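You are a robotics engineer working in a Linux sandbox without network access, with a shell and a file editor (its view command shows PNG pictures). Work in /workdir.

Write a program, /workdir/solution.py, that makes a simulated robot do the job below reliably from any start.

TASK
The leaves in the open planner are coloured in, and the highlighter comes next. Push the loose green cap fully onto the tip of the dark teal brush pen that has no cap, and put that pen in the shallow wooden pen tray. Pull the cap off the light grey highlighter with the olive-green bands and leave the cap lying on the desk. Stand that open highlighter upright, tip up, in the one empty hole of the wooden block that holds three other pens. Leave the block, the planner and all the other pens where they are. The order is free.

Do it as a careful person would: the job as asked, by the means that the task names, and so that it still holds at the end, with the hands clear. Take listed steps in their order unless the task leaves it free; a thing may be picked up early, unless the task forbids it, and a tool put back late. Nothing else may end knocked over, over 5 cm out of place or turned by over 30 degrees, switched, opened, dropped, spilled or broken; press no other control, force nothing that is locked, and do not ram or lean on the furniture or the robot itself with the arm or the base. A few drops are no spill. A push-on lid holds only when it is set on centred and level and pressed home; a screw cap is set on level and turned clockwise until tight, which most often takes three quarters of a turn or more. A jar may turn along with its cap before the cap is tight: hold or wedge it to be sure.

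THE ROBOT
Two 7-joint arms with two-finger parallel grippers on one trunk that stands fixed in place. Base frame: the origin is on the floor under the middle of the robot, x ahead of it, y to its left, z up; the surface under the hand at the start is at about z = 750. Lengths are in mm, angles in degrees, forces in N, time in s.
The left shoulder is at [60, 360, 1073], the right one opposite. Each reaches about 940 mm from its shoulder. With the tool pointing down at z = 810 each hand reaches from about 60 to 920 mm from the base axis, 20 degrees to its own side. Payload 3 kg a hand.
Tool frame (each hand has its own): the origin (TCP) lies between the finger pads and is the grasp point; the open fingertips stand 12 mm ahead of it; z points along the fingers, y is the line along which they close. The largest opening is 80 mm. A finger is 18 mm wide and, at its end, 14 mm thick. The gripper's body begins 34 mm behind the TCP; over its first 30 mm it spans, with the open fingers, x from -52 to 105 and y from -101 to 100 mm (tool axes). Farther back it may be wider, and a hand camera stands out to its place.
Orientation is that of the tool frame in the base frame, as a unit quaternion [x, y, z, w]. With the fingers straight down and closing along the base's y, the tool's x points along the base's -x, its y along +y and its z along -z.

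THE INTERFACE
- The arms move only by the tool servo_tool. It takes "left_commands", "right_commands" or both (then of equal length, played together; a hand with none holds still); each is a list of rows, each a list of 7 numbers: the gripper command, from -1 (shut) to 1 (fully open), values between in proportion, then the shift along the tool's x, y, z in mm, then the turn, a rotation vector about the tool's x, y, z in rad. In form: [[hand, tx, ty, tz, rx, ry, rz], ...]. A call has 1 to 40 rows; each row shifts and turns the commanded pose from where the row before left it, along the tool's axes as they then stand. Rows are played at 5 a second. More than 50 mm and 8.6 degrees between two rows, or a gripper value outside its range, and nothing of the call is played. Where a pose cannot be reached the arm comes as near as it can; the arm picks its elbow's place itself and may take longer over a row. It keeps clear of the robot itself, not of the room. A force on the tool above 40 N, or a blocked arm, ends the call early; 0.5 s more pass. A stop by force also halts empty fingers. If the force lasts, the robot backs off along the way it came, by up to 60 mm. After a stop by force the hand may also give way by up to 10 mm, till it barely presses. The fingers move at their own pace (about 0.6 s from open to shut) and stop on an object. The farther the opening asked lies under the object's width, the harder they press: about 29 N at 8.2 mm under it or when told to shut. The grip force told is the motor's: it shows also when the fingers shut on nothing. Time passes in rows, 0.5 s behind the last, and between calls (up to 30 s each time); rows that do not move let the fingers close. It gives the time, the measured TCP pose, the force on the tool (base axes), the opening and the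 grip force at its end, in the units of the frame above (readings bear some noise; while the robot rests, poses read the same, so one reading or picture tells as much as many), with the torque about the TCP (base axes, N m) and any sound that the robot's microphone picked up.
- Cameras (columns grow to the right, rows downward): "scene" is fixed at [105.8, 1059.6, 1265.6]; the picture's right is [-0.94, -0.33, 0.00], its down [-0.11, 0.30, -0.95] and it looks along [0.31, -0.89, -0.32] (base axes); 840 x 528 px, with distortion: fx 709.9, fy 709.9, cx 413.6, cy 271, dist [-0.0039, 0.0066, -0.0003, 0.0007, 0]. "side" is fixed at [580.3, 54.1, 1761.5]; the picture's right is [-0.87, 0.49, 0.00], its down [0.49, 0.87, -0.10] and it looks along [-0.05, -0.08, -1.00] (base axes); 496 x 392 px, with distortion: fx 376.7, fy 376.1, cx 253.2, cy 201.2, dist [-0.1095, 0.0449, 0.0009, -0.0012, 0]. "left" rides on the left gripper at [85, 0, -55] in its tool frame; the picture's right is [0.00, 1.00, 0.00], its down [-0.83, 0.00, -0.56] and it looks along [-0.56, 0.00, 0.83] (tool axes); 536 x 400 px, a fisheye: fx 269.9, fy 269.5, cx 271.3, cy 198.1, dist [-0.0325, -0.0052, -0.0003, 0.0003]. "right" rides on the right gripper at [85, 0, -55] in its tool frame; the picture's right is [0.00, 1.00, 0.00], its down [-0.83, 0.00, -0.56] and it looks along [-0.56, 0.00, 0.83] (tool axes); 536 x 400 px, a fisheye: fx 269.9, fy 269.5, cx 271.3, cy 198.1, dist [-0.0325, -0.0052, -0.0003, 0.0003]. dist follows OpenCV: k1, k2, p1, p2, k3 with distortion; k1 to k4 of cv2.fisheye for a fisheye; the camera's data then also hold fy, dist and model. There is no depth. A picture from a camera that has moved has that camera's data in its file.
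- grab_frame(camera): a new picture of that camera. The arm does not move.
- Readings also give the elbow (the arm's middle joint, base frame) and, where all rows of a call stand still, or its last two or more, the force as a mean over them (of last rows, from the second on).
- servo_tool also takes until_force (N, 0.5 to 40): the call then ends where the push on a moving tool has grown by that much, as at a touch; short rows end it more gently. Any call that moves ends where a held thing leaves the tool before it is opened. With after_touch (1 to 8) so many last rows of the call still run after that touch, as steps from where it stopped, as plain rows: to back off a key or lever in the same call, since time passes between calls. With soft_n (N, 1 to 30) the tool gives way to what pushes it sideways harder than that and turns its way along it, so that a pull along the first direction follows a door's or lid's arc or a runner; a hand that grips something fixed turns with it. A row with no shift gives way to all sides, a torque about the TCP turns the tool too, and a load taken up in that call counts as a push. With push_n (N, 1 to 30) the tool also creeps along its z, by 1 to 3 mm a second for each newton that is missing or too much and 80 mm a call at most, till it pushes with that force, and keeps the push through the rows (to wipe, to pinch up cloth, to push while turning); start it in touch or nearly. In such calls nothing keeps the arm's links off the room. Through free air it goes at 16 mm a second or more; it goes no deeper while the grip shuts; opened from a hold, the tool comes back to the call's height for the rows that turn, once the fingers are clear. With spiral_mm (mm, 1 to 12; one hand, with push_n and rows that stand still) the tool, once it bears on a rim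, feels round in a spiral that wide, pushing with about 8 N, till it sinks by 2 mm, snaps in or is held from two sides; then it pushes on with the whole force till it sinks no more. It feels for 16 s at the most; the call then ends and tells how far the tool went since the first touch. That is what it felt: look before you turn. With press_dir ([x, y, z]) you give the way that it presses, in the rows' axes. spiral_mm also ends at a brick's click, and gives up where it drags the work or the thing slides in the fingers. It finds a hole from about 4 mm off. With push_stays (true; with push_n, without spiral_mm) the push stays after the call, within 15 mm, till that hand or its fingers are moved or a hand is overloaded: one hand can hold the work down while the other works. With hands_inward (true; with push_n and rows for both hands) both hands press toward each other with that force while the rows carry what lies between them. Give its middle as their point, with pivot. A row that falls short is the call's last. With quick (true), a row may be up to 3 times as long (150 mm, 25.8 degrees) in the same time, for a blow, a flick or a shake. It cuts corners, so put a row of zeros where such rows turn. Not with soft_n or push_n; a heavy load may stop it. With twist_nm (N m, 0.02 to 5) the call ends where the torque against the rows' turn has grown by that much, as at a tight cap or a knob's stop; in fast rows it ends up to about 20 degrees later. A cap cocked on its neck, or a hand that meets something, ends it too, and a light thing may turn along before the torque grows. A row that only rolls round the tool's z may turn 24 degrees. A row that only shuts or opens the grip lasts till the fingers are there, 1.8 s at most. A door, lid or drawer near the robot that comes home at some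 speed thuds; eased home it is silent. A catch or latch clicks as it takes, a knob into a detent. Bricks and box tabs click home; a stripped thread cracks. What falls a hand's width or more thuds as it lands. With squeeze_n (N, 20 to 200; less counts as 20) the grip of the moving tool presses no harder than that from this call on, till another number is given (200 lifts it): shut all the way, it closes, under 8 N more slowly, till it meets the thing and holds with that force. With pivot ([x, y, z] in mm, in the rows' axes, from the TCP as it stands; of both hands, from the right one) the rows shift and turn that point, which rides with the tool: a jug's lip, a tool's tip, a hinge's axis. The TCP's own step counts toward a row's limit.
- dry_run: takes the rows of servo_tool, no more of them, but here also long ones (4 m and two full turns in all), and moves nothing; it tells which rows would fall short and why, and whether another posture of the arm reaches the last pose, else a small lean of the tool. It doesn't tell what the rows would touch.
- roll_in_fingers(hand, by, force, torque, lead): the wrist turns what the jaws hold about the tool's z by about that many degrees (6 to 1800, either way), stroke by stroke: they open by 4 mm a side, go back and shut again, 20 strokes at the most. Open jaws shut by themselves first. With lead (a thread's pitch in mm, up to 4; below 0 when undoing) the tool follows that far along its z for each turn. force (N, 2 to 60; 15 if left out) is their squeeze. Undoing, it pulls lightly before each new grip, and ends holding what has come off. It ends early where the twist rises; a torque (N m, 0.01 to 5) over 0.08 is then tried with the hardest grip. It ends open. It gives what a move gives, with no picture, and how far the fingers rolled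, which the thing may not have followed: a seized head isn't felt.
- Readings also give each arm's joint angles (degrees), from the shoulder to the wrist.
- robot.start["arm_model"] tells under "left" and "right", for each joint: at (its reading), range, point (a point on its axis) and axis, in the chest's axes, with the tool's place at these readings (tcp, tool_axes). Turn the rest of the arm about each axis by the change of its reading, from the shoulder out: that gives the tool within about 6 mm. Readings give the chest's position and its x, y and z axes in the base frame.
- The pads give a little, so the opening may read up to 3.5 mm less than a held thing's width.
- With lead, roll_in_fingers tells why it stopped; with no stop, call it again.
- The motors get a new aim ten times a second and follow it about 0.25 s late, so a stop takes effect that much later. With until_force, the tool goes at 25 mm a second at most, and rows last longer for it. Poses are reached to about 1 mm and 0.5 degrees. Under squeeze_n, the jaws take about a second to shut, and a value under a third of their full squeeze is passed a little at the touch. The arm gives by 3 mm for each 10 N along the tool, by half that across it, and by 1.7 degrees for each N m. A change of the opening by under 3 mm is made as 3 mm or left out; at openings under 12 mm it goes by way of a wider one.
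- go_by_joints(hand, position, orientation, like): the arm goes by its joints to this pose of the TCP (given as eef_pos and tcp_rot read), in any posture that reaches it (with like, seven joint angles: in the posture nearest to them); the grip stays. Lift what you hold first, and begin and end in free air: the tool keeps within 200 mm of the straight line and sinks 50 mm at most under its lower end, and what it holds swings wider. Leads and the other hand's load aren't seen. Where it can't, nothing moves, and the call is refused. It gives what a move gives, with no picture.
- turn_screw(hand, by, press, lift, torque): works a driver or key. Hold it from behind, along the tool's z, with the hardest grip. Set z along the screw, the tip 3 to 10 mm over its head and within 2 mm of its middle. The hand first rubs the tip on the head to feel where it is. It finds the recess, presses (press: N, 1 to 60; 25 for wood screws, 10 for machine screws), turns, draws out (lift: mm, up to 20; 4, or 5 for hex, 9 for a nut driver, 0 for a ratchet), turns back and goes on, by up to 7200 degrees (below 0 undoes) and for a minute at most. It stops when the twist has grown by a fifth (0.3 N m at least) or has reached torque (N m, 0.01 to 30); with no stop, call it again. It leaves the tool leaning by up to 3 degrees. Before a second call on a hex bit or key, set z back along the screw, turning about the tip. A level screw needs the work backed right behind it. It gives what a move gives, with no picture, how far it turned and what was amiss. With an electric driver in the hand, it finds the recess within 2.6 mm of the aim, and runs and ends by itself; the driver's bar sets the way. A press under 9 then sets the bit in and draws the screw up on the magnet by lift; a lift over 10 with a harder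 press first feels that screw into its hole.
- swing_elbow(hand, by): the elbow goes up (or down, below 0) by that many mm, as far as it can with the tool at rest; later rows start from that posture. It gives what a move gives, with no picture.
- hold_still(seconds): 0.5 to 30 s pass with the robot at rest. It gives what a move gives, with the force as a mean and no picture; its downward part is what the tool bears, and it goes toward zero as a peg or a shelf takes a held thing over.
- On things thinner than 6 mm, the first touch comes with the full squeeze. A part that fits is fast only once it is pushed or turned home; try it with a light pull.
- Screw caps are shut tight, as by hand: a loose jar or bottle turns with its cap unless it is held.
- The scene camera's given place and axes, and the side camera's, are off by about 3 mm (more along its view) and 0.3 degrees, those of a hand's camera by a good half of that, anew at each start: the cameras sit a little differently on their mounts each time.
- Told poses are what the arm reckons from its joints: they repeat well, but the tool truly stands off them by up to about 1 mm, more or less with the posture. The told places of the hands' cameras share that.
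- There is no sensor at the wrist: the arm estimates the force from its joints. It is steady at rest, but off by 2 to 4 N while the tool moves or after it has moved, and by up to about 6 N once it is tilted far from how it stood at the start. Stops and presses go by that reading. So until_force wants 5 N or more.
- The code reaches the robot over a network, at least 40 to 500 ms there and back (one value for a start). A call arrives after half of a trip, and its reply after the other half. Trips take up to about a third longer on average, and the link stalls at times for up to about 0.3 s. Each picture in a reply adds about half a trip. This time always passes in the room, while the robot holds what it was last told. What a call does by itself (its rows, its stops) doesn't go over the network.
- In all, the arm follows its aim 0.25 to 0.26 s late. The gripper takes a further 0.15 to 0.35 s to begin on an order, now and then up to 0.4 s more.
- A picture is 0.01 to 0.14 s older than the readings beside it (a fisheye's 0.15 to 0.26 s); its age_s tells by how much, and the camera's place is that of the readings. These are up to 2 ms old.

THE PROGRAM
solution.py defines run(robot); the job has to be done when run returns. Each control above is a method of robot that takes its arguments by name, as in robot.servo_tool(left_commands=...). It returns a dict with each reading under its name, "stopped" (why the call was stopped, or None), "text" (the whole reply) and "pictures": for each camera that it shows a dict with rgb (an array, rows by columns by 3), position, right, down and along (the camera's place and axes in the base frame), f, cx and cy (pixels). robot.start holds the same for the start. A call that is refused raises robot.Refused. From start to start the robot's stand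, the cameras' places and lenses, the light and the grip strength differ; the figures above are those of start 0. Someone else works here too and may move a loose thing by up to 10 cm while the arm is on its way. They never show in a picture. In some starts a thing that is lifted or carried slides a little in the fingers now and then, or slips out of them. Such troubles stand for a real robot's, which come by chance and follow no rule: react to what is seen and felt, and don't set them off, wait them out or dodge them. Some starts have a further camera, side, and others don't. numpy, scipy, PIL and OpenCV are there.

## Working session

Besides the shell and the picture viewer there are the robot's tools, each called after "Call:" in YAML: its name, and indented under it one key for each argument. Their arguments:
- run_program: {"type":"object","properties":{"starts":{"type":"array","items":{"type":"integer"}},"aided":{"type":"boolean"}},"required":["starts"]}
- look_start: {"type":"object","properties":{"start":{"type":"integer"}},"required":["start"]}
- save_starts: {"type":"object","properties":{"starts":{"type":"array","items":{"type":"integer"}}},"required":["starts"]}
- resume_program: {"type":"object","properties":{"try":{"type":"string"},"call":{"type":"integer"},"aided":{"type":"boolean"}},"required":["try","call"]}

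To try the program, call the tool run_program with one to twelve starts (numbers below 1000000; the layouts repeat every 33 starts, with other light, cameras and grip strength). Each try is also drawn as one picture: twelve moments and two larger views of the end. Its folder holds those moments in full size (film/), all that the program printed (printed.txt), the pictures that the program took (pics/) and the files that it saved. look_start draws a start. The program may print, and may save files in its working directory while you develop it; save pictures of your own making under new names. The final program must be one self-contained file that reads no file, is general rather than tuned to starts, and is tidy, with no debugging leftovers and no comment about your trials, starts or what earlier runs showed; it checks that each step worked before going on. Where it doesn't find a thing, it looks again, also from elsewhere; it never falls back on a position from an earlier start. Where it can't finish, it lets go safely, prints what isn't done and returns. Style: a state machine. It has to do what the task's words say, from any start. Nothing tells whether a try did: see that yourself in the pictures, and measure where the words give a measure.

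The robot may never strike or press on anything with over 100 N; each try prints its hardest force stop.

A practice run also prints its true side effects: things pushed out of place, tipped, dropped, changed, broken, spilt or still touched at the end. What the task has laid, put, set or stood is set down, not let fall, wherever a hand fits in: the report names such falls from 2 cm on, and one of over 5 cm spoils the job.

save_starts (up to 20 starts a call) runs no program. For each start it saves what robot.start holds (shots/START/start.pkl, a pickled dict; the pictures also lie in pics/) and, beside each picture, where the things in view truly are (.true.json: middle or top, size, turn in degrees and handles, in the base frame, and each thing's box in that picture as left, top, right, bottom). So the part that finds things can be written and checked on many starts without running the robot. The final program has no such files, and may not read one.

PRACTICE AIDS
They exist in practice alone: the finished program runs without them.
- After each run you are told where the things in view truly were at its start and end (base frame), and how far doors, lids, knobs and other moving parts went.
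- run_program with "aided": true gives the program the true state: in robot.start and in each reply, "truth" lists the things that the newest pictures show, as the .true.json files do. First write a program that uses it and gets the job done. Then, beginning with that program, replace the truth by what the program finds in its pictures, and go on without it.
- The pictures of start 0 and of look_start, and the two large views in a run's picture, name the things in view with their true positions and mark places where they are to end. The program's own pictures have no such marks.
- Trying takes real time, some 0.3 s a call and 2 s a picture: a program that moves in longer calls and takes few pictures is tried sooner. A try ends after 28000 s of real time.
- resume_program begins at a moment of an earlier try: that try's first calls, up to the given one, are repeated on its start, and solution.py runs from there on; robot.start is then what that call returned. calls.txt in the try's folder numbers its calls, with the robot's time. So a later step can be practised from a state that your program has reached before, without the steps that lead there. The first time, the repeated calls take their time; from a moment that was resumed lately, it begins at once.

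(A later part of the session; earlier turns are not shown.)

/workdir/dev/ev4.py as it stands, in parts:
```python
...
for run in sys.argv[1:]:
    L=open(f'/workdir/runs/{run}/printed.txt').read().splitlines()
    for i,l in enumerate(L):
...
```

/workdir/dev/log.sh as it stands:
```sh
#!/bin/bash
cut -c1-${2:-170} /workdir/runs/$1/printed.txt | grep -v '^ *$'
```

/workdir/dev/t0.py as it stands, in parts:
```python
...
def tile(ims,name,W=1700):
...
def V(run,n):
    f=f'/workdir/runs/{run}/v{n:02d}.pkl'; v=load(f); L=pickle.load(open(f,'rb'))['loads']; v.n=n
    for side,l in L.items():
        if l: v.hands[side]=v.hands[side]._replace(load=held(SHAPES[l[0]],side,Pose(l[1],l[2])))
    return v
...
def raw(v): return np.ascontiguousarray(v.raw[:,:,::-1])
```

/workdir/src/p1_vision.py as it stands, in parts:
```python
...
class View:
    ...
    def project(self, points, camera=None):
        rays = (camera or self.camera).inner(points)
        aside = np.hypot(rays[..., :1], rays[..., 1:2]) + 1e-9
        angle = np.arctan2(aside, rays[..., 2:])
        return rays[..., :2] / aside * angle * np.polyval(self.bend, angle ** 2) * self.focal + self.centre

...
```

```bash
cd /workdir && sed -n 340,670p src/p3_job.py; cat dev/hook.py; cat dev/t0.py
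```

```text
        found = [s for s in found if s.score > HELD_ENOUGH]
        return max(found, key=lambda s: s.score + 0.1 * (s.guess is load), default=None)

    def adopt(self, sightings):
        """Take over the poses that fit these sightings best, for things in a hand and on the desk alike."""
        sightings = list(filter(None, sightings))
        poses = fuse(sightings)
        for shape, _, _, side in (s.guess for s in sightings):
            if side:
                self.rig.loads[side] = held(shape, side, poses[shape])
            else:
                self.places[shape] = poses[shape]

    def inspect(self, side):
        """Measure with a hand's own camera how it holds its load; one that does not show has sagged end on to it."""
        load = self.rig.loads[side]
        if is_end_to_end(load.pose):
            return
        sighting = self.sight_load(self.rig.look(side), load)
        if sighting:
            self.adopt([sighting])
        else:
            self.rig.loads[side] = pivoted(load, END_ON)

    def check_hold(self, side):
        if not is_handy(self.rig.loads[side]):
            raise Trouble(f"the {self.rig.loads[side].shape.name} has slid in the fingers")

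    # ---- taking and laying

    def plan_grasp(self, side, sighting):
        """The handiest grasp that has room and is within reach; those like one that has failed come later."""
        view, shape, pose = sighting.view, sighting.guess.shape, sighting.pose
        tray, block = self.places[TRAY], self.places[BLOCK]
        tray = tray and sight(view, Guess(TRAY, tray, TRAY.slack)).pose
        ways = [(way, grasp_tool(shape, pose, way)) for way in grasps(shape, pose)]
        ways = [(way.cost + crowding(view, tool, way.width, tray) + 5 * self.bad_grasps[shape, way.station], way, tool)
                for way, tool in ways if can_turn(side, tool) and (not block or clears(tool, block))]
        for _, way, tool in sorted(ways, key=lambda entry: entry[0])[:40]:
            if self.rig.reaches(side, tool):
                return way
        self.too_far ^= {shape}
        raise Trouble(f"the {shape.name} is out of the {side} hand's reach")

    def fetch(self, shape, side):
        rig, pose = self.rig, self.places[shape]
        rig.grips[side] = WIDE
        heading = azimuth_of(pose.axes[:, 0]) + 100 * self.misses[shape]
        sighting = self.find(self.overlook(side, pose.place, heading, 100 if is_upright(pose) else -20), shape)
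        pose, way = sighting.pose, self.plan_grasp(side, sighting)

        rig.move({side: rig.route(side, backed(grasp_tool(shape, pose, way), 60))}, stride=25)
        rig.grips[side] = max(way.width, 2 * shape.radii.max()) + 13
        for distance in (30, 24):
            sighting = sight(rig.look(side), Guess(shape, pose, (4, 3, 8, 0, 4, 3)))
            if not shows(sighting):
                raise Trouble(f"the {shape.name} does not show under the hand")
            pose = self.places[shape] = above_desk(shape, sighting)
            tool = grasp_tool(shape, pose, way)
            rig.move({side: [backed(tool, distance)]}, stride=10)

        grounded = rig.touch(side, backed(tool, -7), stride=1.25)
        in_hand = in_fingers(backed(tool, 1) if grounded else rig.pose(side), pose)
        if tool.inner(rig.pose(side).place)[2] > -9:
            rig.jaws(side, SHUT)
        if not -4 < rig.opening(side) - way.width < 3.5:
            self.bad_grasps[shape, way.station] += 1
            raise Trouble(f"the fingers did not get round the {shape.name} alone")
        del self.places[shape]
        self.too_far.discard(shape)
        rig.loads[side] = held(shape, side, in_hand)
        rig.move({side: [backed(rig.pose(side), 45)]}, stride=12)
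        self.inspect(side)
        return self.choose

    def tool_to_lay(self, side, ground):
        """The tool's pose for laying its load along a line on the ground, whichever way round is easier."""
        load = self.rig.loads[side]
        self.rig.loads[side] = pivoted(load, np.clip(slope_of(load), -CAMERA_DIP, 30))  # the ground does the rest
        middle = Pose((-(load.shape.rear + load.shape.front) / 2, 0, -load.shape.radii.max()))
        tools = [self.rig.tool_for(side, ground * Pose(axes=turn((0, 0, flip))) * middle) for flip in (0, 180)]
        return min(tools, key=lambda tool: abs(steering(side, tool)[0] - easy_heading(side, tool.place)))

    def lay(self, side, ground):
        """Lower the load till it or the fingers meet the ground, let go, and see where it lies."""
        rig, shape = self.rig, self.rig.loads[side].shape
        tool = self.tool_to_lay(side, ground)
        rig.move({side: [tool.shifted(14 * UP)]}, stride=15)
        if not rig.touch(side, tool.shifted(-8 * UP)):
            raise Trouble(f"the {shape.name} met no ground")
        pose = self.places[shape] = rig.load_pose(side)
        rig.shift(side, 2 * UP)
        rig.release(side)
        rig.move({side: [backed(rig.pose(side), 40)]}, stride=15)
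        rig.grips[side] = WIDE
        return self.find(self.overlook(side, pose.place, steering(side, tool)[0]), shape)

    def lay_on_desk(self, side):
        rig, shape = self.rig, self.rig.loads[side].shape
        sides = {side, HOLDS[shape].side}
        self.overlook(side, self.spot(sides=sides).place + (0, 60 * OUTWARD[side], 0), 180)
        self.inspect(side)
        ground = self.spot(shape.length, sides)
        rig.travel({side: self.tool_to_lay(side, ground).shifted(80 * UP)})
        return self.lay(side, ground)

    def put_down(self, side):
        """Lay a load on the bare desk, to be taken again in a better hold or left there."""
        self.troubles[self.step.state] += 1
        self.lay_on_desk(side)
        return self.choose

    def insert(self, tool_at, most, least):
        """Lower the left hand's load till it bears; where that comes too soon, it is on a rim and tries beside it."""
        rig = self.rig
        for offset in ((0, 0), (2, 0), (-2, 0), (0, 2), (0, -2)):
            rig.move({"left": [tool_at(-4, offset)]}, stride=4)
            for depth in (7, most):
                if rig.touch("left", tool_at(depth, offset), force=6, stride=1.5):
                    break
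            if rig.pose("left").place[2] < tool_at(least, offset).place[2]:
                return True
            rig.move({"left": [tool_at(-4, offset)]}, stride=5)
        return False

    # ---- the brush pen

    def plant(self):
        """Stand the held brush pen on its rear end, so that the desk takes the push on the cap."""
        rig = self.rig
        upright = Pose(self.spot().place - PEN.rear * UP, attitude(INWARD["right"] - SKEW, 90))
        rig.travel({"right": rig.tool_for("right", upright.shifted(30 * UP)), "left": resting("left", True)})
        self.inspect("right")
        self.check_hold("right")
        rig.move({"right": [rig.tool_for("right", upright.shifted(10 * UP))]}, stride=10)
        if not rig.touch("right", rig.tool_for("right", upright.shifted(-10 * UP))):
            raise Trouble("the brush pen did not meet the desk")
        load, gap = rig.loads["right"], rig.load_pose("right").along(PEN.rear)[2] - DESK
        rig.loads["right"] = load._replace(pose=load.pose * Pose((-gap, 0, 0)))

    def cap_tool(self, depth, offset=(0, 0)):
        """The left tool's pose with the pen's tip that deep in the cap, which is set back and aside by the offset."""
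        back, aside = offset
        cap = self.rig.load_pose("right") * Pose(axes=SKEWED) * Pose((PEN.front - PEN_CAP.rear - depth, aside, -back))
        return self.rig.tool_for("left", cap)

    def mate(self):
        """Measure pen and cap side by side and one over the other, then lower the cap onto the tip."""
        rig = self.rig
        self.plant()
        rig.move({"left": rig.route("left", self.cap_tool(-10, (130, 0)))})
        loads, sightings = dict(rig.loads), []
        loads["right"] = loads["right"]._replace(slack=(0.8, *HELD_SLACK[1:]))
        for stops in (((38, (60, 16)), (38, (32, 16))), ((-8, (32, 16)), (-8, (0, 0)))):
            rig.move({"left": [self.cap_tool(*stop) for stop in stops]}, stride=12)
            views = [rig.look(side) for side in SIDES]
            sightings += [self.sight_load(view, loads[side]) for view in views for side in SIDES]
            if not all(sightings[-2:]):
                self.inspect("left")
                raise Trouble("the cap and the pen's tip do not show")
            self.adopt(sightings)
            self.check_hold("left")

        if not self.insert(self.cap_tool, most=42, least=19):
            raise Trouble("the cap does not go onto the pen")
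        rig.release("left")
        rig.loads["right"] = rig.loads["right"]._replace(shape=CAPPED_PEN)
        rig.shift("left", 45 * UP)
        return self.complete()

    def press(self):
        """Push on the cap's end with the side of the shut fingers till it snaps home."""
        rig = self.rig
        if rig.load_pose("right").along(PEN.rear)[2] > DESK + 10:
            self.plant()
        top = rig.load_pose("right") * Pose(axes=SKEWED) * Pose((CAPPED_PEN.front + FINGER_HALF, 0, -1))
        if np.linalg.norm(rig.pose("left").place - top.place) > 60:
            rig.move({"left": rig.route("left", top.shifted(30 * UP))})
        rig.jaws("left", SHUT)
        rig.move({"left": [top.shifted(12 * UP)]}, stride=8)
        rig.sounds, firm = "", False
        if rig.touch("left", top.shifted(-5 * UP)):
            for force in (20, 28):
                firm = rig.touch("left", rig.pose("left").shifted(-28 * UP), force)
                if "snap" in rig.sounds:
                    break
        rig.move({"left": [top.shifted(30 * UP)]}, stride=10)
        rig.make_way("left", [top])

        view, load = rig.look("right"), rig.loads["right"]
        capped, uncapped = (sight(view, load._replace(shape=shape)) for shape in (CAPPED_PEN, PEN))
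        if uncapped.score > capped.score:
            rig.loads["right"] = load._replace(shape=PEN)
            self.places[PEN_CAP] = None
            self.done.discard("mate")
            raise Trouble("the cap has come off the pen")
        if not ("snap" in rig.sounds or firm):
            raise Trouble("the cap has not gone home")
        return self.complete()

    def stow(self):
        rig, tray = self.rig, self.places[TRAY]
        far = self.find(self.overlook("right", tray.place, 180), TRAY)
        tray = far.pose
        lane = free_lane([far.view, *self.first_views], tray)
        rig.travel({"right": self.tool_to_lay("right", tray * lane).shifted(80 * UP)})

        view, load = rig.look("right"), rig.loads["right"]
        near, in_hand = sight(view, Guess(TRAY, tray, TRAY.slack)), self.sight_load(view, load)
        if not in_hand or slope_of(load._replace(pose=in_hand.pose)) < -CAMERA_DIP:
            return partial(self.put_down, "right")
        self.adopt([far, near, in_hand])
        if not lies_in_tray(self.lay("right", self.places[TRAY] * lane), self.places[TRAY]):
            raise Trouble("the brush pen does not lie inside the tray")
        return self.complete()

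    # ---- the highlighter

    def uncap(self):
        """Hold the highlighter upright with one hand and pull its cap straight up with the other."""
        rig = self.rig
        upright = Pose(self.spot().place + 108 * UP, attitude(INWARD["left"], 90))
        at_cap = Pose((MARKER_CAP_SEAT, 0, 5), FACING)
        rig.grips["right"] = 32
        rig.travel({"left": resting("left", True), "right": backed(upright * at_cap, 140)})
        self.inspect("left")
        self.check_hold("left")
        rig.move({"left": rig.route("left", rig.tool_for("left", upright))})
        rig.move({"right": [backed(upright * at_cap, 50)]})
        sightings = [self.sight_load(rig.look(side), rig.loads["left"]) for side in SIDES]
        if not any(sightings):
            raise Trouble("the highlighter does not show in the hand")
        self.adopt(sightings)
        self.check_hold("left")

        load, marker = rig.loads["left"], rig.load_pose("left")
        rig.move({"right": [marker * at_cap]}, stride=12)
        rig.jaws("right", SHUT)
        if not 8 < rig.opening("right") < 17:
            raise Trouble("the fingers did not close on the highlighter's cap")
        in_right = in_fingers(rig.pose("right"), marker)
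        rig.sounds = ""
        try:
            rig.shift("right", 14 * marker.axes[:, 0], stride=1.5)
            rig.shift("right", 30 * marker.axes[:, 0], stride=8)
        finally:
            self.sort_out(load, in_right)
        if "uncap" not in self.done:
            raise Trouble("the cap is still on the highlighter")
        return self.choose

    def sort_out(self, load, in_right):
        """After the pull: tell by the sound, the jaws and a picture what each hand has now."""
        rig = self.rig
        in_left, in_grip = bool(rig.loads["left"]), rig.opening("right") > 4
        seen = load if in_left else held(CAPPED_MARKER, "right", in_right)
        view = rig.look(seen.hand)
        still_capped = sight(view, seen).score > max(sight(view, seen._replace(shape=MARKER)).score, HELD_ENOUGH)
        if still_capped and "pop" not in rig.sounds:
            if not in_left:
                rig.dropped.clear()
                rig.loads["right"] = seen
            return
        self.done.add("uncap")
        if in_left:
            rig.loads["left"] = load._replace(shape=MARKER)
        else:
            rig.dropped[MARKER] = rig.dropped.pop(CAPPED_MARKER)
        cap = in_right * Pose((MARKER_CAP_SEAT, 0, 0))
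        if in_grip:
            rig.loads["right"] = held(MARKER_CAP, "right", cap)
        else:
            rig.dropped[MARKER_CAP] = rig.pose("right") * cap

    def lay_cap(self):
        if abs(self.lay_on_desk("right").pose.place[2] - DESK - 6) > 15:
            raise Trouble("the highlighter's cap does not lie on the desk")
        return self.complete()

    def marker_tool(self, depth, offset=(0, 0)):
        """The left tool's pose with the highlighter's rear end that deep in the block's empty hole."""
        marker = Pose(BLOCK.hole + (*offset, -depth - MARKER.rear), attitude(180, 90))
        return self.rig.tool_for("left", self.places[BLOCK] * marker)

    def stand(self):
        """Lower the highlighter into the empty hole while the right hand's camera watches from the side."""
        rig = self.rig
        watch = Pose(BLOCK.hole - 125 * level(-65) + 165 * UP, attitude(115, -30))
        rig.travel({"left": self.places[BLOCK] * Pose((120, -120, 260), attitude(180, 90))})
        rig.move({"right": rig.route("right", self.places[BLOCK] * watch)})
        sightings = [self.find(rig.look("right"), BLOCK)]
        rig.move({"right": [self.places[BLOCK] * watch]})
        self.inspect("left")
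        self.check_hold("left")
        load = rig.loads["left"]._replace(slack=(3, 0.8, 3, 0, 3, 0.5))
        rig.move({"left": [raised("left", self.marker_tool(-45))]}, stride=20)
        for depth in (-45, -7):
            rig.move({"left": [self.marker_tool(depth)]}, stride=20)
            views = [rig.look(side) for side in SIDES]
            block = sight(views[1], Guess(BLOCK, self.places[BLOCK], BLOCK.slack))
            found = [self.sight_load(view, load) for view in views]
            if block.score < BLOCK.enough - 0.2 or not any(found):
                raise Trouble("the highlighter and the hole do not show")
            sightings += [block, *found]
            self.adopt(sightings)
            self.check_hold("left")
        self.adopt([*sightings, sight(views[0], Guess(BLOCK, self.places[BLOCK], BLOCK.slack), search=False)])

        if not self.insert(self.marker_tool, most=BLOCK.depth + 5, least=BLOCK.depth - 10):
            rig.move({"left": [self.marker_tool(-20)]}, stride=8)
            raise Trouble("the highlighter does not go into the hole")
        marker = rig.load_pose("left")
        rig.release("left")
        rig.move({"left": [backed(rig.pose("left"), 60)]}, stride=15)
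        if not shows(sight(rig.look("right"), Guess(MARKER.beyond(-6), marker, (3, 3, 3, 0, 3, 3)))):
            self.places[MARKER] = None
            raise Trouble("the highlighter does not show in the hole")
        return self.complete()

    def withdraw(self):
        self.rig.part()
        return self.complete()


def run(robot):
    Job(robot).run()


# ======================= development hook (not part of the final program)
import pickle as _pk, traceback as _tb, time as _tm
np.set_printoptions(precision=1, suppress=True, linewidth=200)
_N = [0]; _T = {}; _R = [None]; _CALLS = [0]
def _t():
    return "%5.1f c%d" % (_R[0].reading.get("time_s", 0), _CALLS[0])
def _pp(p):
    return "%s az%.0f el%.0f" % (p.place, azimuth_of(p.axes[:, 0]), np.degrees(np.arcsin(np.clip(p.axes[2, 0], -1, 1))))
_call0 = Rig._call
def _call(self, control, **kw):
    _CALLS[0] += 1
    r = _call0(self, control, **kw)
    t = r.get("truth") or []
    _T["now"] = t["things"] if isinstance(t, dict) else t
    for l in r["text"].splitlines():
        if l.startswith("heard"): print("      ", l)
    if r.get("stopped") and "as much as was asked" not in r["stopped"]: print("      ", _t(), "STOP", r["stopped"][:230], [r[s + "_force"] for s in SIDES if s + "_commands" in kw])
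    if "fall short" in r["text"]: print("       DRY", r["text"][:110])
    for l in r["text"].splitlines():
        if "out of reach" in l: print("       SHORT", l[:250])
    if r.get("pictures") and "camera" in kw:
        _N[0] += 1
        pic = r["pictures"][kw["camera"]]
        _pk.dump(dict(pic=pic, cam=kw["camera"], truth=_T["now"], loads={s: l and (l.shape.name, l.pose.place, l.pose.axes) for s, l in self.loads.items()},
                      state={k: v for k, v in self.reading.items() if k not in ("pictures", "truth")}), open("v%02d.pkl" % _N[0], "wb"))
    return r
Rig._call = _call
_look0 = Rig.look
def _look(self, side):
    v = _look0(self, side); v.n = _N[0]; v.truth = {t["name"]: t for t in _T["now"]}
    return v
Rig.look = _look
_NAMES = {"brush pen": "sage brush pen", "capped brush pen": "sage brush pen", "green cap": "sage pen cap", "highlighter": "olive highlighter",
          "open highlighter": "olive highlighter", "highlighter's cap": "olive highlighter cap"}
_sight0, _scan0, _fuse0, _quiet = sight, scan, fuse, [0]
def _show(s, tag):
    placed = carrier(s.view, s.guess) * s.pose
    t = s.view.truth.get(_NAMES.get(s.guess.shape.name))
    print("    %s v%02d%s %-17s %.2f/%.1f %s o%.1f%s" % (tag, s.view.n, s.view.side[0], s.guess.shape.name + ("*" if s.guess.hand else ""), s.score, s.share, _pp(s.pose), s.outline,
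          " err%s" % (placed.place - t["centre"]) if t else ""))
def sight(view, guess, search=True):
    _quiet[0] += 1; s = _sight0(view, guess, search); _quiet[0] -= 1
    if not _quiet[0]: _show(s, "see ")
    return s
def scan(view, shape, pitch=0.0, count=3):
    _quiet[0] += 1; found = _scan0(view, shape, pitch, count); _quiet[0] -= 1
    for s in found[:2]:
        if s.score * s.share > shape.enough - 0.1: _show(s, "scan")
    return found
def fuse(sightings, cameras_err=True):
    out = _fuse0(sightings, cameras_err)
    if not _quiet[0]:
        for shape, pose in out.items():
            s = [s for s in sightings if s.guess.shape is shape][-1]; t = s.view.truth.get(_NAMES.get(shape.name))
            print("    fuse", shape.name, _pp(pose), " err%s" % ((carrier(s.view, s.guess) * pose).place - t["centre"]) if t else "")
    return out
_touch0, _jaws0, _move0 = Rig.touch, Rig.jaws, Rig.move
def _touch(self, side, goal, force=5.0, stride=1.0):
    r = _touch0(self, side, goal, force, stride); print("   ", _t(), "touch", side, r, "at", self.pose(side).place, "off", self.pose(side).place - goal.place); return r
def _jaws(self, side, opening):
    _jaws0(self, side, opening); print("   ", _t(), "jaws", side, round(opening), self.opening(side), self.reading[side + "_finger_force"])
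def _move(self, paths, stride=35.0):
    _move0(self, paths, stride)
    for side, path in paths.items():
        e = self.pose(side).place - path[-1].place; a = np.degrees(Rotation.from_matrix(self.pose(side).axes.T @ path[-1].axes).magnitude())
        if np.linalg.norm(e) > 2.5 or a > 1.2: print("   ", _t(), "MOVE ERR", side, path[-1].place, e, round(a, 1), self.reading[side + "_joint angles"])
Rig.touch, Rig.jaws, Rig.move = _touch, _jaws, _move
def _wrap(name):
    f = getattr(Job, name)
    def g(self, *a):
        print(_t(), name.upper(), *[getattr(x, "name", x) for x in a]); return f(self, *a)
    setattr(Job, name, g)
for _n in "recover survey fetch put_down mate press stow uncap lay_cap stand withdraw".split(): _wrap(_n)
_other0 = Job.is_other
def _other(self, s):
    _quiet[0] += 1; r = _other0(self, s); _quiet[0] -= 1
    if r: print("    (look-alike)", s.pose.place)
    return r
Job.is_other = _other
_spot0 = Job.spot
def _spot(self, length=0.0, sides=()):
    p = _spot0(self, length, sides); print("    spot", length, _pp(p)); return p
Job.spot = _spot
_plan0 = Job.plan_grasp
def _plan(self, side, sighting):
    _quiet[0] += 1
    try: w = _plan0(self, side, sighting)
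    finally: _quiet[0] -= 1
    print("    GRASP", [round(float(x), 1) for x in w]); return w
Job.plan_grasp = _plan
def run(robot):
    job = Job(robot); _R[0] = job.rig
    try: job.run()
    except Exception: print(_tb.format_exc())
    print(" " * 2600)
    print("END", _t(), dict(job.troubles), sorted(job.done))
import sys,pickle,glob,time,json,os
src=''.join(open(f'/workdir/src/{p}.py').read() for p in('p0_head','p1_vision','p2_rig','p3_job') if os.path.exists(f'/workdir/src/{p}.py'))
exec(compile(src,'src','exec'))
np.set_printoptions(precision=2,suppress=True,linewidth=170)
def load(f):
    d=pickle.load(open(f if f[0]=='/' else f'/workdir/runs/{f}.pkl','rb')); t=d.get('truth') or []
    if isinstance(t,dict): t=t['things']
    st=d['state']; hands={s:Hand(Pose(st[s+'_eef_pos'],Rotation.from_quat(st[s+'_tcp_rot']).as_matrix()),st[s+'_opening'],None) for s in SIDES}
    side=d.get('cam') or min(SIDES,key=lambda s:np.linalg.norm(hands[s].pose.place-d['pic']['position']))
    p=d['pic']; cam=Pose(hands[side].pose.outer([85,0,-55]),np.transpose([p[k] for k in('right','down','along')]))
    v=View(side,p,cam,hands); v.T={x['name']:x for x in t}; v.raw=p['rgb']; v.name=f
    return v
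def shot(k,side):
    d=pickle.load(open(f'/workdir/shots/{k}/start.pkl','rb')); t=json.load(open(f'/workdir/shots/{k}/pics/000_{side}.true.json'))
    pickle.dump(dict(state=d,pic=d['pictures'][side],cam=side,truth=t),open('/tmp/x%d.pkl'%os.getpid(),'wb')); v=load('/tmp/x%d.pkl'%os.getpid()); v.name=f'{k}/{side}'; return v
def draw(v,sights,sc=3,pad=14,box=None,text=''):
    P=np.vstack([s.edges.pixels for s in sights if len(s.edges.pixels)] or [np.array([[200,200.],[300,300]])])
    x0,y0=np.maximum(P.min(0)-pad,0).astype(int); x1,y1=(P.max(0)+pad).astype(int)
    if box: x0,y0,x1,y1=box
    im=cv2.resize(np.ascontiguousarray(v.raw[y0:y1,x0:x1,::-1]),None,fx=sc,fy=sc,interpolation=cv2.INTER_CUBIC)
    im=(255*(im/255.)**0.75).astype(np.uint8)
    for s in sights:
        Q=v.project((carrier(v,s.guess)*s.pose).outer(s.edges.points))
        for q,p in zip(Q,s.edges.pixels):
            cv2.circle(im,tuple(int(k) for k in (p-[x0,y0]+.5)*sc),1,(0,255,255),-1)
            cv2.circle(im,tuple(int(k) for k in (q-[x0,y0]+.5)*sc),1,(0,0,255),-1)
    cv2.putText(im,text,(2,12),0,0.4,(255,0,255),1)
    return im
def tile(ims,name,W=1700):
    rows=[[]];w=0
    for i in ims:
        if w+i.shape[1]>W and rows[-1]: rows.append([]);w=0
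        rows[-1].append(i);w+=i.shape[1]+2
    R=[]
    for r in rows:
        H=max(i.shape[0] for i in r); x=np.hstack([np.pad(i,((0,H-i.shape[0]+2),(0,2),(0,0))) for i in r]); R.append(x)
    W=max(r.shape[1] for r in R); cv2.imwrite(f'/workdir/view/{name}.png',np.vstack([np.pad(r,((0,0),(0,W-r.shape[1]),(0,0))) for r in R]))
LIE=(5,5,5,0,4,5); HELD=(5,0.8,3,0,5,0.5)
def cases(k):
    r=f'011_start{k}/'
    out=[]
    def lying(f,shape,name,az,sl=0):
        v=load(r+f)
        if name in v.T: out.append((v,Guess(shape,Pose(v.T[name]['centre'],attitude(az,sl)),LIE)))
    def held(f,*items):
        v=load(r+f)
        for shape,hand,x,z in items: out.append((v,Guess(shape,Pose((x,0,z)),HELD,hand)))
    for f in('pen_far','pen_near','ovR'): lying(f,PEN,'sage brush pen',106,8)
    for f in('cap_far','cap_near'): lying(f,PEN_CAP,'sage pen cap',61)
    for f in('hl_far','hl_near'): lying(f,CAPPED_MARKER,'olive highlighter',180)
    lying('lay1',MARKER_CAP,'olive highlighter cap',180)
    lying('tray3',CAPPED_PEN,'sage brush pen',180)
    P=(PEN,'right',-35,6);C=(PEN_CAP,'left',-5,8);M=(CAPPED_MARKER,'left',-18,6);O=(MARKER,'left',-18,6)
    held('pen_held',P);held('cap_held',C);held('hl_held',M)
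    for f in('j0L','j0R','j1R','j2R','j2L'): held(f,P,C)
    held('j5R',(CAPPED_PEN,'right',-35,6));held('tray2',(CAPPED_PEN,'right',-35,6))
    held('u0L',M);held('u0R',M);held('b0L',O);held('b2L',O);held('b2R',O);held('lay0',(MARKER_CAP,'right',0,4))
    return out
SHAPES={s.name:s for s in(PEN,PEN_CAP,MARKER,MARKER_CAP,CAPPED_PEN,CAPPED_MARKER)}
def V(run,n):
    f=f'/workdir/runs/{run}/v{n:02d}.pkl'; v=load(f); L=pickle.load(open(f,'rb'))['loads']; v.n=n
    for side,l in L.items():
        if l: v.hands[side]=v.hands[side]._replace(load=held(SHAPES[l[0]],side,Pose(l[1],l[2])))
    return v
def groups_of(s):
    g,_=visible_probes(s.view,s.guess,s.pose); P=carrier(s.view,s.guess)*s.pose
    return ' '.join(f"{p.paint[:3]}{'+' if p.weight>0 else '-'}{s.view.paint_at(p.paint,P.outer(p.points)[None]).mean():.2f}" for p in g)
def tone_of(v):
    logs=np.log(v.rgb+4); tone=np.dstack([-np.diff(logs,axis=2),logs.mean(axis=2)]); glare=v.rgb[...,0]>247
    desk=(np.abs(tone[...,:2]-DESK_TINT)<(0.17,0.25)).all(axis=2)&(tone[...,2]>4)&~glare
    return (tone-(np.median(tone[desk],axis=0)-np.r_[DESK_TINT,0])).astype(np.float32)
def tones(s,st=None):
    g=s.guess; v=s.view; P=carrier(v,g)*s.pose
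    st=np.array([(a+b)/2 for a,b,_ in g.shape.paints]) if st is None else st
    t=sample(tone_of(v),v.project(P.outer(g.shape._surface(P.inner(v.camera.place),st,(0,))))[None])[0]
    return ' '.join(f'({x[0]:.2f},{x[1]:.2f},{x[2]:.1f})' for x in t)
def raw(v): return np.ascontiguousarray(v.raw[:,:,::-1])
```

```bash
cd /workdir && dev/log.sh 023_start2 150 | head -70; ls runs/023_start2 | head -30
```

```text
  0.0 c0 SURVEY green cap
    scan v02r brush pen         0.89/0.8 [ 767.8 -103.7  759.1] az90 el-1 o1.0 err[-0.2  0.3 -7.9]
    scan v02r brush pen         0.73/1.0 [ 423.7 -146.6  754.6] az180 el-1 o0.9 err[-344.3  -42.6  -12.4]
    scan v03l brush pen         0.89/1.0 [ 774.3 -113.2  754.7] az98 el7 o1.0 err[  6.3  -9.2 -12.3]
    scan v04r brush pen         0.95/1.0 [ 766.4 -102.7  761.8] az95 el0 o1.0 err[-1.6  1.3 -5.2]
    scan v04r brush pen         0.74/1.0 [ 767.3 -114.3  762. ] az-85 el-0 o0.9 err[ -0.7 -10.3  -5. ]
    scan v02r green cap         0.90/1.0 [668.   48.2 762.3] az61 el-1 o1.0
    scan v03l green cap         0.98/1.0 [672.1  47.5 761.5] az61 el0 o1.0 err[ 2.1 -0.5 -5.5]
    scan v04r green cap         0.96/1.0 [669.   49.4 759.7] az61 el-0 o1.0 err[-1.   1.4 -7.3]
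    scan v01l highlighter       0.91/1.0 [418.4 100.4 753.7] az-180 el-1 o0.9 err[ 0.4  0.4 -2.3]
    scan v02r highlighter       0.81/1.0 [417.5  94.7 761.1] az176 el-3 o0.8 err[-0.5 -5.3  5.1]
    scan v01l pen tray          0.76/0.9 [ 451.4 -148.9  747.2] az0 el-0 o0.6
    scan v01l pen tray          0.63/1.0 [ 451.5 -133.3  747.7] az0 el0 o0.5
    scan v02r pen tray          0.83/1.0 [ 447.3 -150.3  746.2] az180 el-0 o0.7
    scan v02r pen tray          0.83/1.0 [ 447.3 -150.3  746.2] az-0 el0 o0.7
    scan v01l wooden block      0.89/1.0 [520.8 217.3 749.4] az90 el-0 o1.0
    scan v01l wooden block      0.77/1.0 [520.9 217.8 749.6] az-90 el0 o0.8
    scan v02r wooden block      0.73/1.0 [512.7 133.7 750.1] az83 el-0 o0.8
  5.6 c6 FETCH green cap left
    scan v05l green cap         0.97/1.0 [668.4  46.9 763. ] az61 el-0 o1.0 err[-1.6 -1.1 -4. ]
    see  v05l green cap         0.97/1.0 [668.6  47.1 764. ] az61 el-0 o1.0 err[-1.4 -0.9 -3. ]
    GRASP [5.0, 0.0, 0.0, 0.0, 0.0, 12.8, 0.0]
    see  v06l green cap         0.98/1.0 [668.3  46.1 765.1] az61 el2 o1.0 err[-1.7 -1.9 -1.9]
    see  v07l green cap         0.98/1.0 [668.4  46.1 765.3] az61 el3 o1.0 err[-1.6 -1.9 -1.7]
     43.5 c16 touch left True at [671.   50.  774.9] off [ 0.1 -0.6 10.8]
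     45.5 c17 jaws left 0 12.2 25.3
    see  v08l green cap*        0.96/0.2 [-3.  -0.1  7.9] az0 el-1 o0.9 err[-1.  -0.5  0.1]
    fuse green cap [-3.6 -0.   7.3] az-0 el-1  err[-1.2 -1.2  0.6]
DROPPED in from [526. -89. 819.] az 12 troubles before 0
     55.9 c22 jaws left 22 22.5 0.1
Trouble while trying to practise: the left hand has lost its load
 59.3 c24 RECOVER
     61.2 c25 jaws left 13 13.0 0.0
 68.9 c26 FETCH green cap left
    see  v09l green cap         0.47/1.0 [522.6 -97.  760. ] az1 el5 o0.9 err[-3.4 -3.  -9. ]
Trouble while trying to practise: the green cap is not where it was
 77.0 c28 RECOVER
 85.4 c29 SURVEY green cap
Trouble while trying to practise: the green cap is nowhere to be seen
100.0 c41 RECOVER
115.7 c42 SURVEY green cap
Trouble while trying to practise: the green cap is nowhere to be seen
130.4 c54 RECOVER
130.4 c54 SURVEY green cap
Trouble while trying to practise: the green cap is nowhere to be seen
149.3 c60 RECOVER
159.0 c61 SURVEY green cap
Trouble while trying to practise: the green cap is nowhere to be seen
172.7 c73 RECOVER
188.3 c74 SURVEY green cap
Trouble while trying to practise: the green cap is nowhere to be seen
203.0 c86 RECOVER
203.0 c86 SURVEY green cap
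Trouble while trying to practise: the green cap is nowhere to be seen
222.1 c92 RECOVER
231.2 c93 SURVEY green cap
Trouble while trying to practise: the green cap is nowhere to be seen
245.0 c105 RECOVER
260.7 c106 SURVEY green cap
Trouble while trying to practise: the green cap is nowhere to be seen
275.3 c118 RECOVER
275.3 c118 SURVEY green cap
Trouble while trying to practise: the green cap is nowhere to be seen
293.3 c124 RECOVER
302.7 c125 SURVEY green cap
Trouble while trying to practise: the green cap is nowhere to be seen
316.5 c137 RECOVER
332.1 c138 SURVEY green cap
Trouble while trying to practise: the green cap is nowhere to be seen
346.5 c150 RECOVER
calls.txt
film
film.png
pics
printed.txt
solution.py
v01.pkl
v02.pkl
v03.pkl
v04.pkl
v05.pkl
v06.pkl
v07.pkl
v08.pkl
v09.pkl
v10.pkl
v11.pkl
v12.pkl
v13.pkl
v14.pkl
v15.pkl
v16.pkl
v17.pkl
v18.pkl
v19.pkl
v20.pkl
v21.pkl
v22.pkl
v23.pkl
v24.pkl
```

```bash
cd /workdir && cat > /tmp/a.py <<'E'
exec(open('dev/t0.py').read())
import re
ims=[]
for run in ['023_start0','023_start1','023_start2','023_start3']:
    txt=open(f'runs/{run}/printed.txt').read()
    # first view after each 'DROPPED in'
    for m in re.finditer(r'DROPPED in.*?FETCH.*?v(\d+)l',txt,re.S):
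        n=int(m.group(1)); v=V(run,n); t=v.T.get('sage pen cap')
        print(run,n,t)
        if t:
            p=v.project(np.array([t['centre']]))[0].astype(int)
        else: p=np.array([268,200])
        x0,y0=np.maximum(p-60,0)
        im=cv2.resize(raw(v)[y0:y0+120,x0:x0+120],None,fx=3.3,fy=3.3,interpolation=cv2.INTER_CUBIC)
        cv2.putText(im,f'{run} {n}',(2,12),0,0.4,(255,0,255),1); ims.append(im)
tile(ims,'a')
E
python3 /tmp/a.py
```

```text
023_start0 18 {'name': 'sage pen cap', 'centre': [543.0, -214.0, 761.0], 'size': [14.0, 12.0, 48.0], 'yaw': 164.0, 'tilt': 91, 'foot_top_z': [755.0, 767.0]}
023_start0 22 {'name': 'sage pen cap', 'centre': [544.0, -102.0, 772.0], 'size': [14.0, 12.0, 48.0], 'yaw': 176.0, 'tilt': 91, 'foot_top_z': [763.0, 781.0]}
023_start1 18 {'name': 'sage pen cap', 'centre': [375.0, -189.0, 766.0], 'size': [14.0, 12.0, 48.0], 'yaw': -81.0, 'tilt': 104, 'foot_top_z': [755.0, 778.0]}
023_start1 123 {'name': 'sage pen cap', 'centre': [514.0, -172.0, 772.0], 'size': [14.0, 12.0, 48.0], 'yaw': 119.0, 'tilt': 91, 'foot_top_z': [766.0, 779.0]}
023_start2 9 {'name': 'sage pen cap', 'centre': [526.0, -94.0, 769.0], 'size': [14.0, 12.0, 48.0], 'yaw': 103.0, 'tilt': 84, 'foot_top_z': [758.0, 780.0]}
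023_start3 9 {'name': 'sage pen cap', 'centre': [558.0, -116.0, 766.0], 'size': [14.0, 12.0, 48.0], 'yaw': 90.0, 'tilt': 92, 'foot_top_z': [759.0, 772.0]}
```

View /workdir/view/a.png

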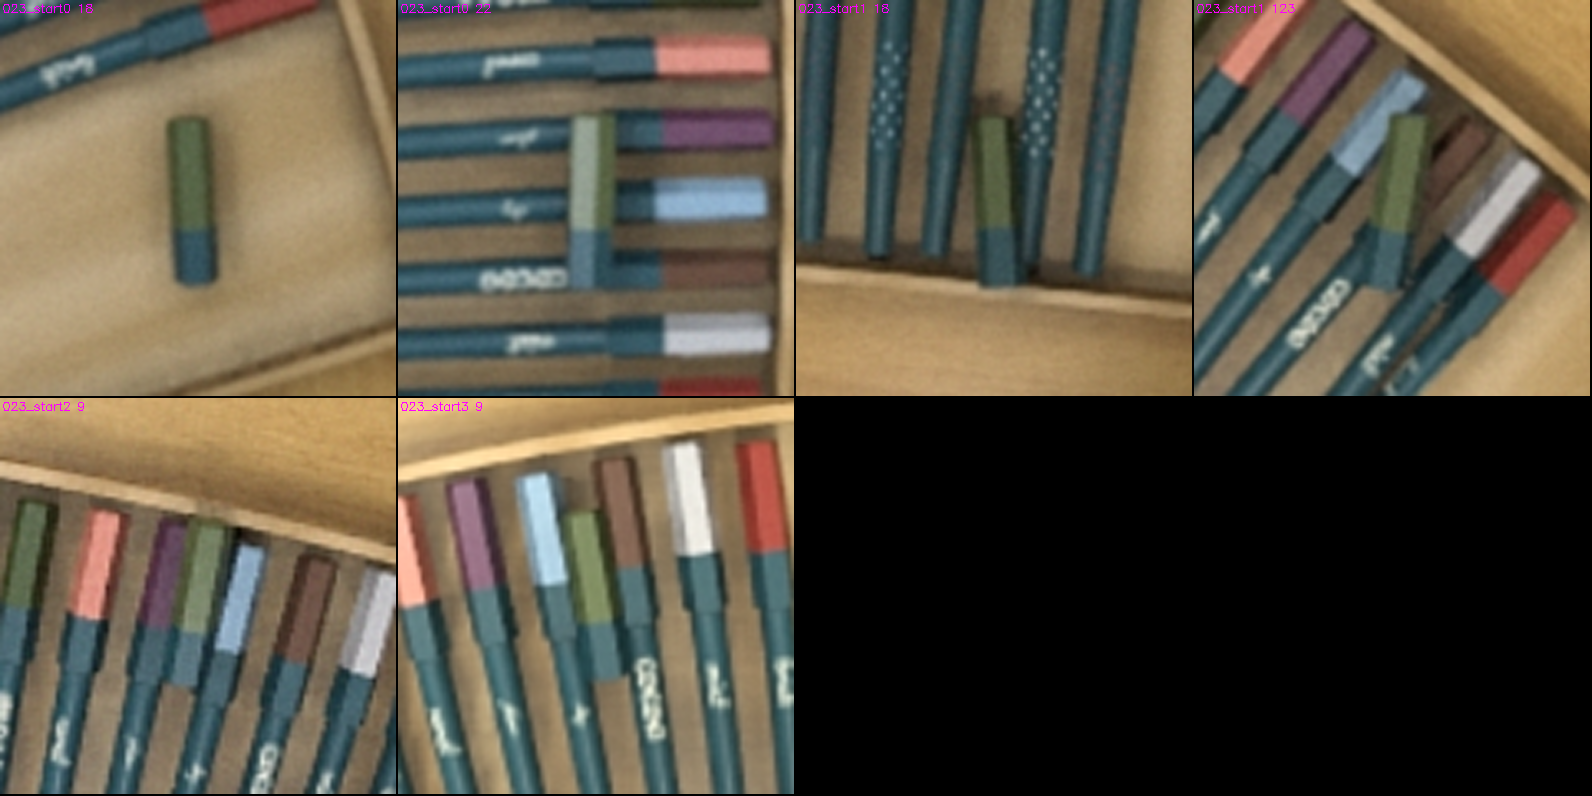

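```bash
cd /workdir && for d in runs/01[6-9]_start* runs/02[01]_start*; do if grep -q "lost its load" $d/printed.txt; then echo "== $d"; grep -B3 -A8 "lost its load" $d/printed.txt | grep -E "c[0-9]+ [A-Z]|lost its|see .*green cap  |scan.*green cap|STOP" | cut -c1-170 | head -14; fi; done
```

```text
== runs/017_start26
       110.5 c41 STOP stopped in row 12 (left hand): the held thing left the tool; the commanded pose is now the measured one [[-0.1, -1.3, -5.4]]
Trouble while trying to set the green cap on the brush pen: the left hand has lost its load
113.6 c41 RECOVER
125.5 c44 FETCH green cap left
    133.6 c45 MOVE ERR left [634.9 -80.7 940. ] [-2.5  0.6 -0.1] 0.5 [23.7, 39.0, 14.7, 83.1, 3.3, 58.3, 92.7]
    scan v14l green cap         0.92/1.0 [610.7 -73.1 756.4] az131 el-2 err[ 2.7 -0.1  0.4]
    see  v14l green cap         0.27/1.0 [612.9 -99.7 760.6] az-119 el1 err[  4.9 -26.7   4.6]
    see  v15l green cap         0.87/1.0 [608.8 -76.8 753.2] az132 el1 err[ 0.8 -3.8 -2.8]
    see  v16l green cap         0.68/1.0 [608.3 -75.9 754.4] az132 el2 err[ 0.3 -2.9 -1.6]
== runs/019_start9
       134.7 c51 STOP stopped in row 16 (left hand): the held thing left the tool; the commanded pose is now the measured one [[-4.5, -1.4, -0.1], [1.3, 1.4, -0.4]]
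Trouble while trying to set the green cap on the brush pen: the left hand has lost its load
138.6 c51 RECOVER
144.4 c53 FETCH green cap left
    see  v15l green cap         0.06/1.0 [570.5 425.8 757.9] az71 el0 err[-26.5 121.8   1.9]
155.2 c56 RECOVER
163.1 c57 SURVEY green cap
    scan v18l green cap         0.71/1.0 [598.9 304.4 751. ] az-39 el-1 err[ 1.9  0.4 -5. ]
       372.0 c147 STOP stopped in row 19 (right hand): the held thing left the tool; the commanded pose is now the measured one [[-1.5, -0.7, -0.4]]
Trouble while trying to lay the highlighter's cap on the desk: the right hand has lost its load
376.4 c147 RECOVER
380.4 c149 FETCH highlighter's cap right
383.7 c151 RECOVER
387.3 c152 SURVEY highlighter's cap
== runs/020_start9
        73.9 c34 STOP stopped in row 12 (left hand): the held thing left the tool; the commanded pose is now the measured one [[-1.2, -0.2, 1.7], [-0.1, 3.2, 0.2]]
Trouble while trying to set the green cap on the brush pen: the left hand has lost its load
 77.3 c34 RECOVER
 83.7 c36 FETCH green cap left
    scan v13l green cap         0.99/1.0 [708.   59.6 763.1] az89 el0 err[ 2.  -1.4 -4.9]
    see  v13l green cap         0.99/1.0 [707.9  59.8 763.9] az90 el3 err[ 1.9 -1.2 -4.1]
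    see  v14l green cap         0.97/1.0 [707.4  58.5 765.8] az89 el2 err[ 1.4 -2.5 -2.2]
    see  v15l green cap         0.93/1.0 [707.6  58.9 766.3] az89 el3 err[ 1.6 -2.1 -1.7]
== runs/021_start42
        75.1 c34 STOP stopped in row 40 (left hand): the held thing left the tool; the commanded pose is now the measured one [[0.9, 0.1, -2.6], [-1.5, 2.6, 1.8]]
Trouble while trying to set the green cap on the brush pen: the left hand has lost its load
 84.4 c34 RECOVER
 89.1 c36 FETCH green cap left
    scan v13l green cap         0.84/1.0 [678.1 -35.2 756.5] az-177 el-3 err[-2.9  0.8  0.5]
    see  v13l green cap         0.00/1.0 [687.1  93.3 760.3] az92 el-0 err[  6.1 129.3   4.3]
    see  v14l green cap         0.73/1.0 [683.4 -36.2 753.7] az-179 el-1 err[ 2.4 -0.2 -2.3]
    see  v15l green cap         0.51/1.0 [684.1 -36.1 753.4] az-179 el-0 err[ 3.1 -0.1 -2.6]
== runs/021_start44
        82.2 c33 STOP stopped in row 21 (left hand): the held thing left the tool; the commanded pose is now the measured one [[-0.6, 0.9, 1.1], [-1.1, 1.0, 1.9]]
Trouble while trying to set the green cap on the brush pen: the left hand has lost its load
 88.2 c33 RECOVER
 90.3 c34 FETCH green cap left
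    scan v13l green cap         0.99/1.0 [682.2  78.3 762.5] az-174 el1 err[ 0.2  1.3 -5.5]
    see  v13l green cap         0.99/1.0 [682.3  78.3 762. ] az-175 el1 err[ 0.3  1.3 -6. ]
    see  v14l green cap         0.99/1.0 [682.9  79.  765.9] az-174 el1 err[ 0.9  2.  -2.1]
    see  v15l green cap         0.98/1.0 [682.3  78.7 766.9] az-174 el2 err[ 0.3  1.7 -1.1]
== runs/021_start48
       104.1 c45 STOP stopped in row 3 (left hand): the held thing left the tool; the commanded pose is now the measured one [[-1.9, -1.6, -0.6]]
Trouble while trying to set the green cap on the brush pen: the left hand has lost its load
106.9 c45 RECOVER
116.1 c48 PUT_DOWN right
       247.3 c110 STOP stopped in row 6 (left hand): the held thing left the tool; the commanded pose is now the measured one [[-0.5, -2.6, 0.1], [-1.8, 1.3, 0.5]]
Trouble while trying to set the green cap on the brush pen: the left hand has lost its load
251.5 c110 RECOVER
263.9 c113 FETCH green cap left
    scan v36l green cap         0.84/1.0 [ 581.1 -216.5  754.8] az-119 el-0 err[ 3.1 -1.5 -1.2]
    see  v36l green cap         0.13/1.0 [ 583.3 -186.5  757.6] az-65 el-1 err[ 5.3 28.5  1.6]
    see  v37l green cap         0.53/1.0 [ 578.8 -217.   754.5] az-120 el-1 err[ 0.8 -2.  -1.5]
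    see  v38l green cap         0.31/1.0 [ 576.6 -220.2  756.1] az-121 el-6 err[-1.4 -5.2  0.1]
== runs/021_start51
        81.7 c33 STOP stopped in row 25 (left hand): the held thing left the tool; the commanded pose is now the measured one [[-0.9, 0.2, -0.6], [0.7, -1.4, 0.1]]
Trouble while trying to set the green cap on the brush pen: the left hand has lost its load
 88.3 c33 RECOVER
 93.4 c35 FETCH green cap left
    scan v13l green cap         0.99/1.0 [691.4  84.7 764.2] az-169 el1 err[-0.6  0.7 -3.8]
    see  v13l green cap         0.99/1.0 [691.8  85.  762.2] az-169 el2 err[-0.2  1.  -5.8]
    see  v14l green cap         0.99/1.0 [691.7  85.4 767.9] az-169 el1 err[-0.3  1.4 -0.1]
    see  v15l green cap         0.95/1.0 [691.5  85.4 768.5] az-169 el1 err[-0.5  1.4  0.5]
       131.4 c53 STOP stopped in row 9 (left hand): the held thing left the tool; the commanded pose is now the measured one [[-0.6, 0.9, 1.0]]
Trouble while trying to set the green cap on the brush pen: the left hand has lost its load
133.8 c53 RECOVER
143.0 c56 FETCH green cap left
    scan v18l green cap         0.93/1.0 [ 608.5 -195.5  756.9] az114 el-1 err[-0.5 -1.5  0.9]
    see  v18l green cap         0.16/1.0 [ 622.5 -200.9  757.8] az-74 el-1 err[13.5 -6.9  1.8]
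```

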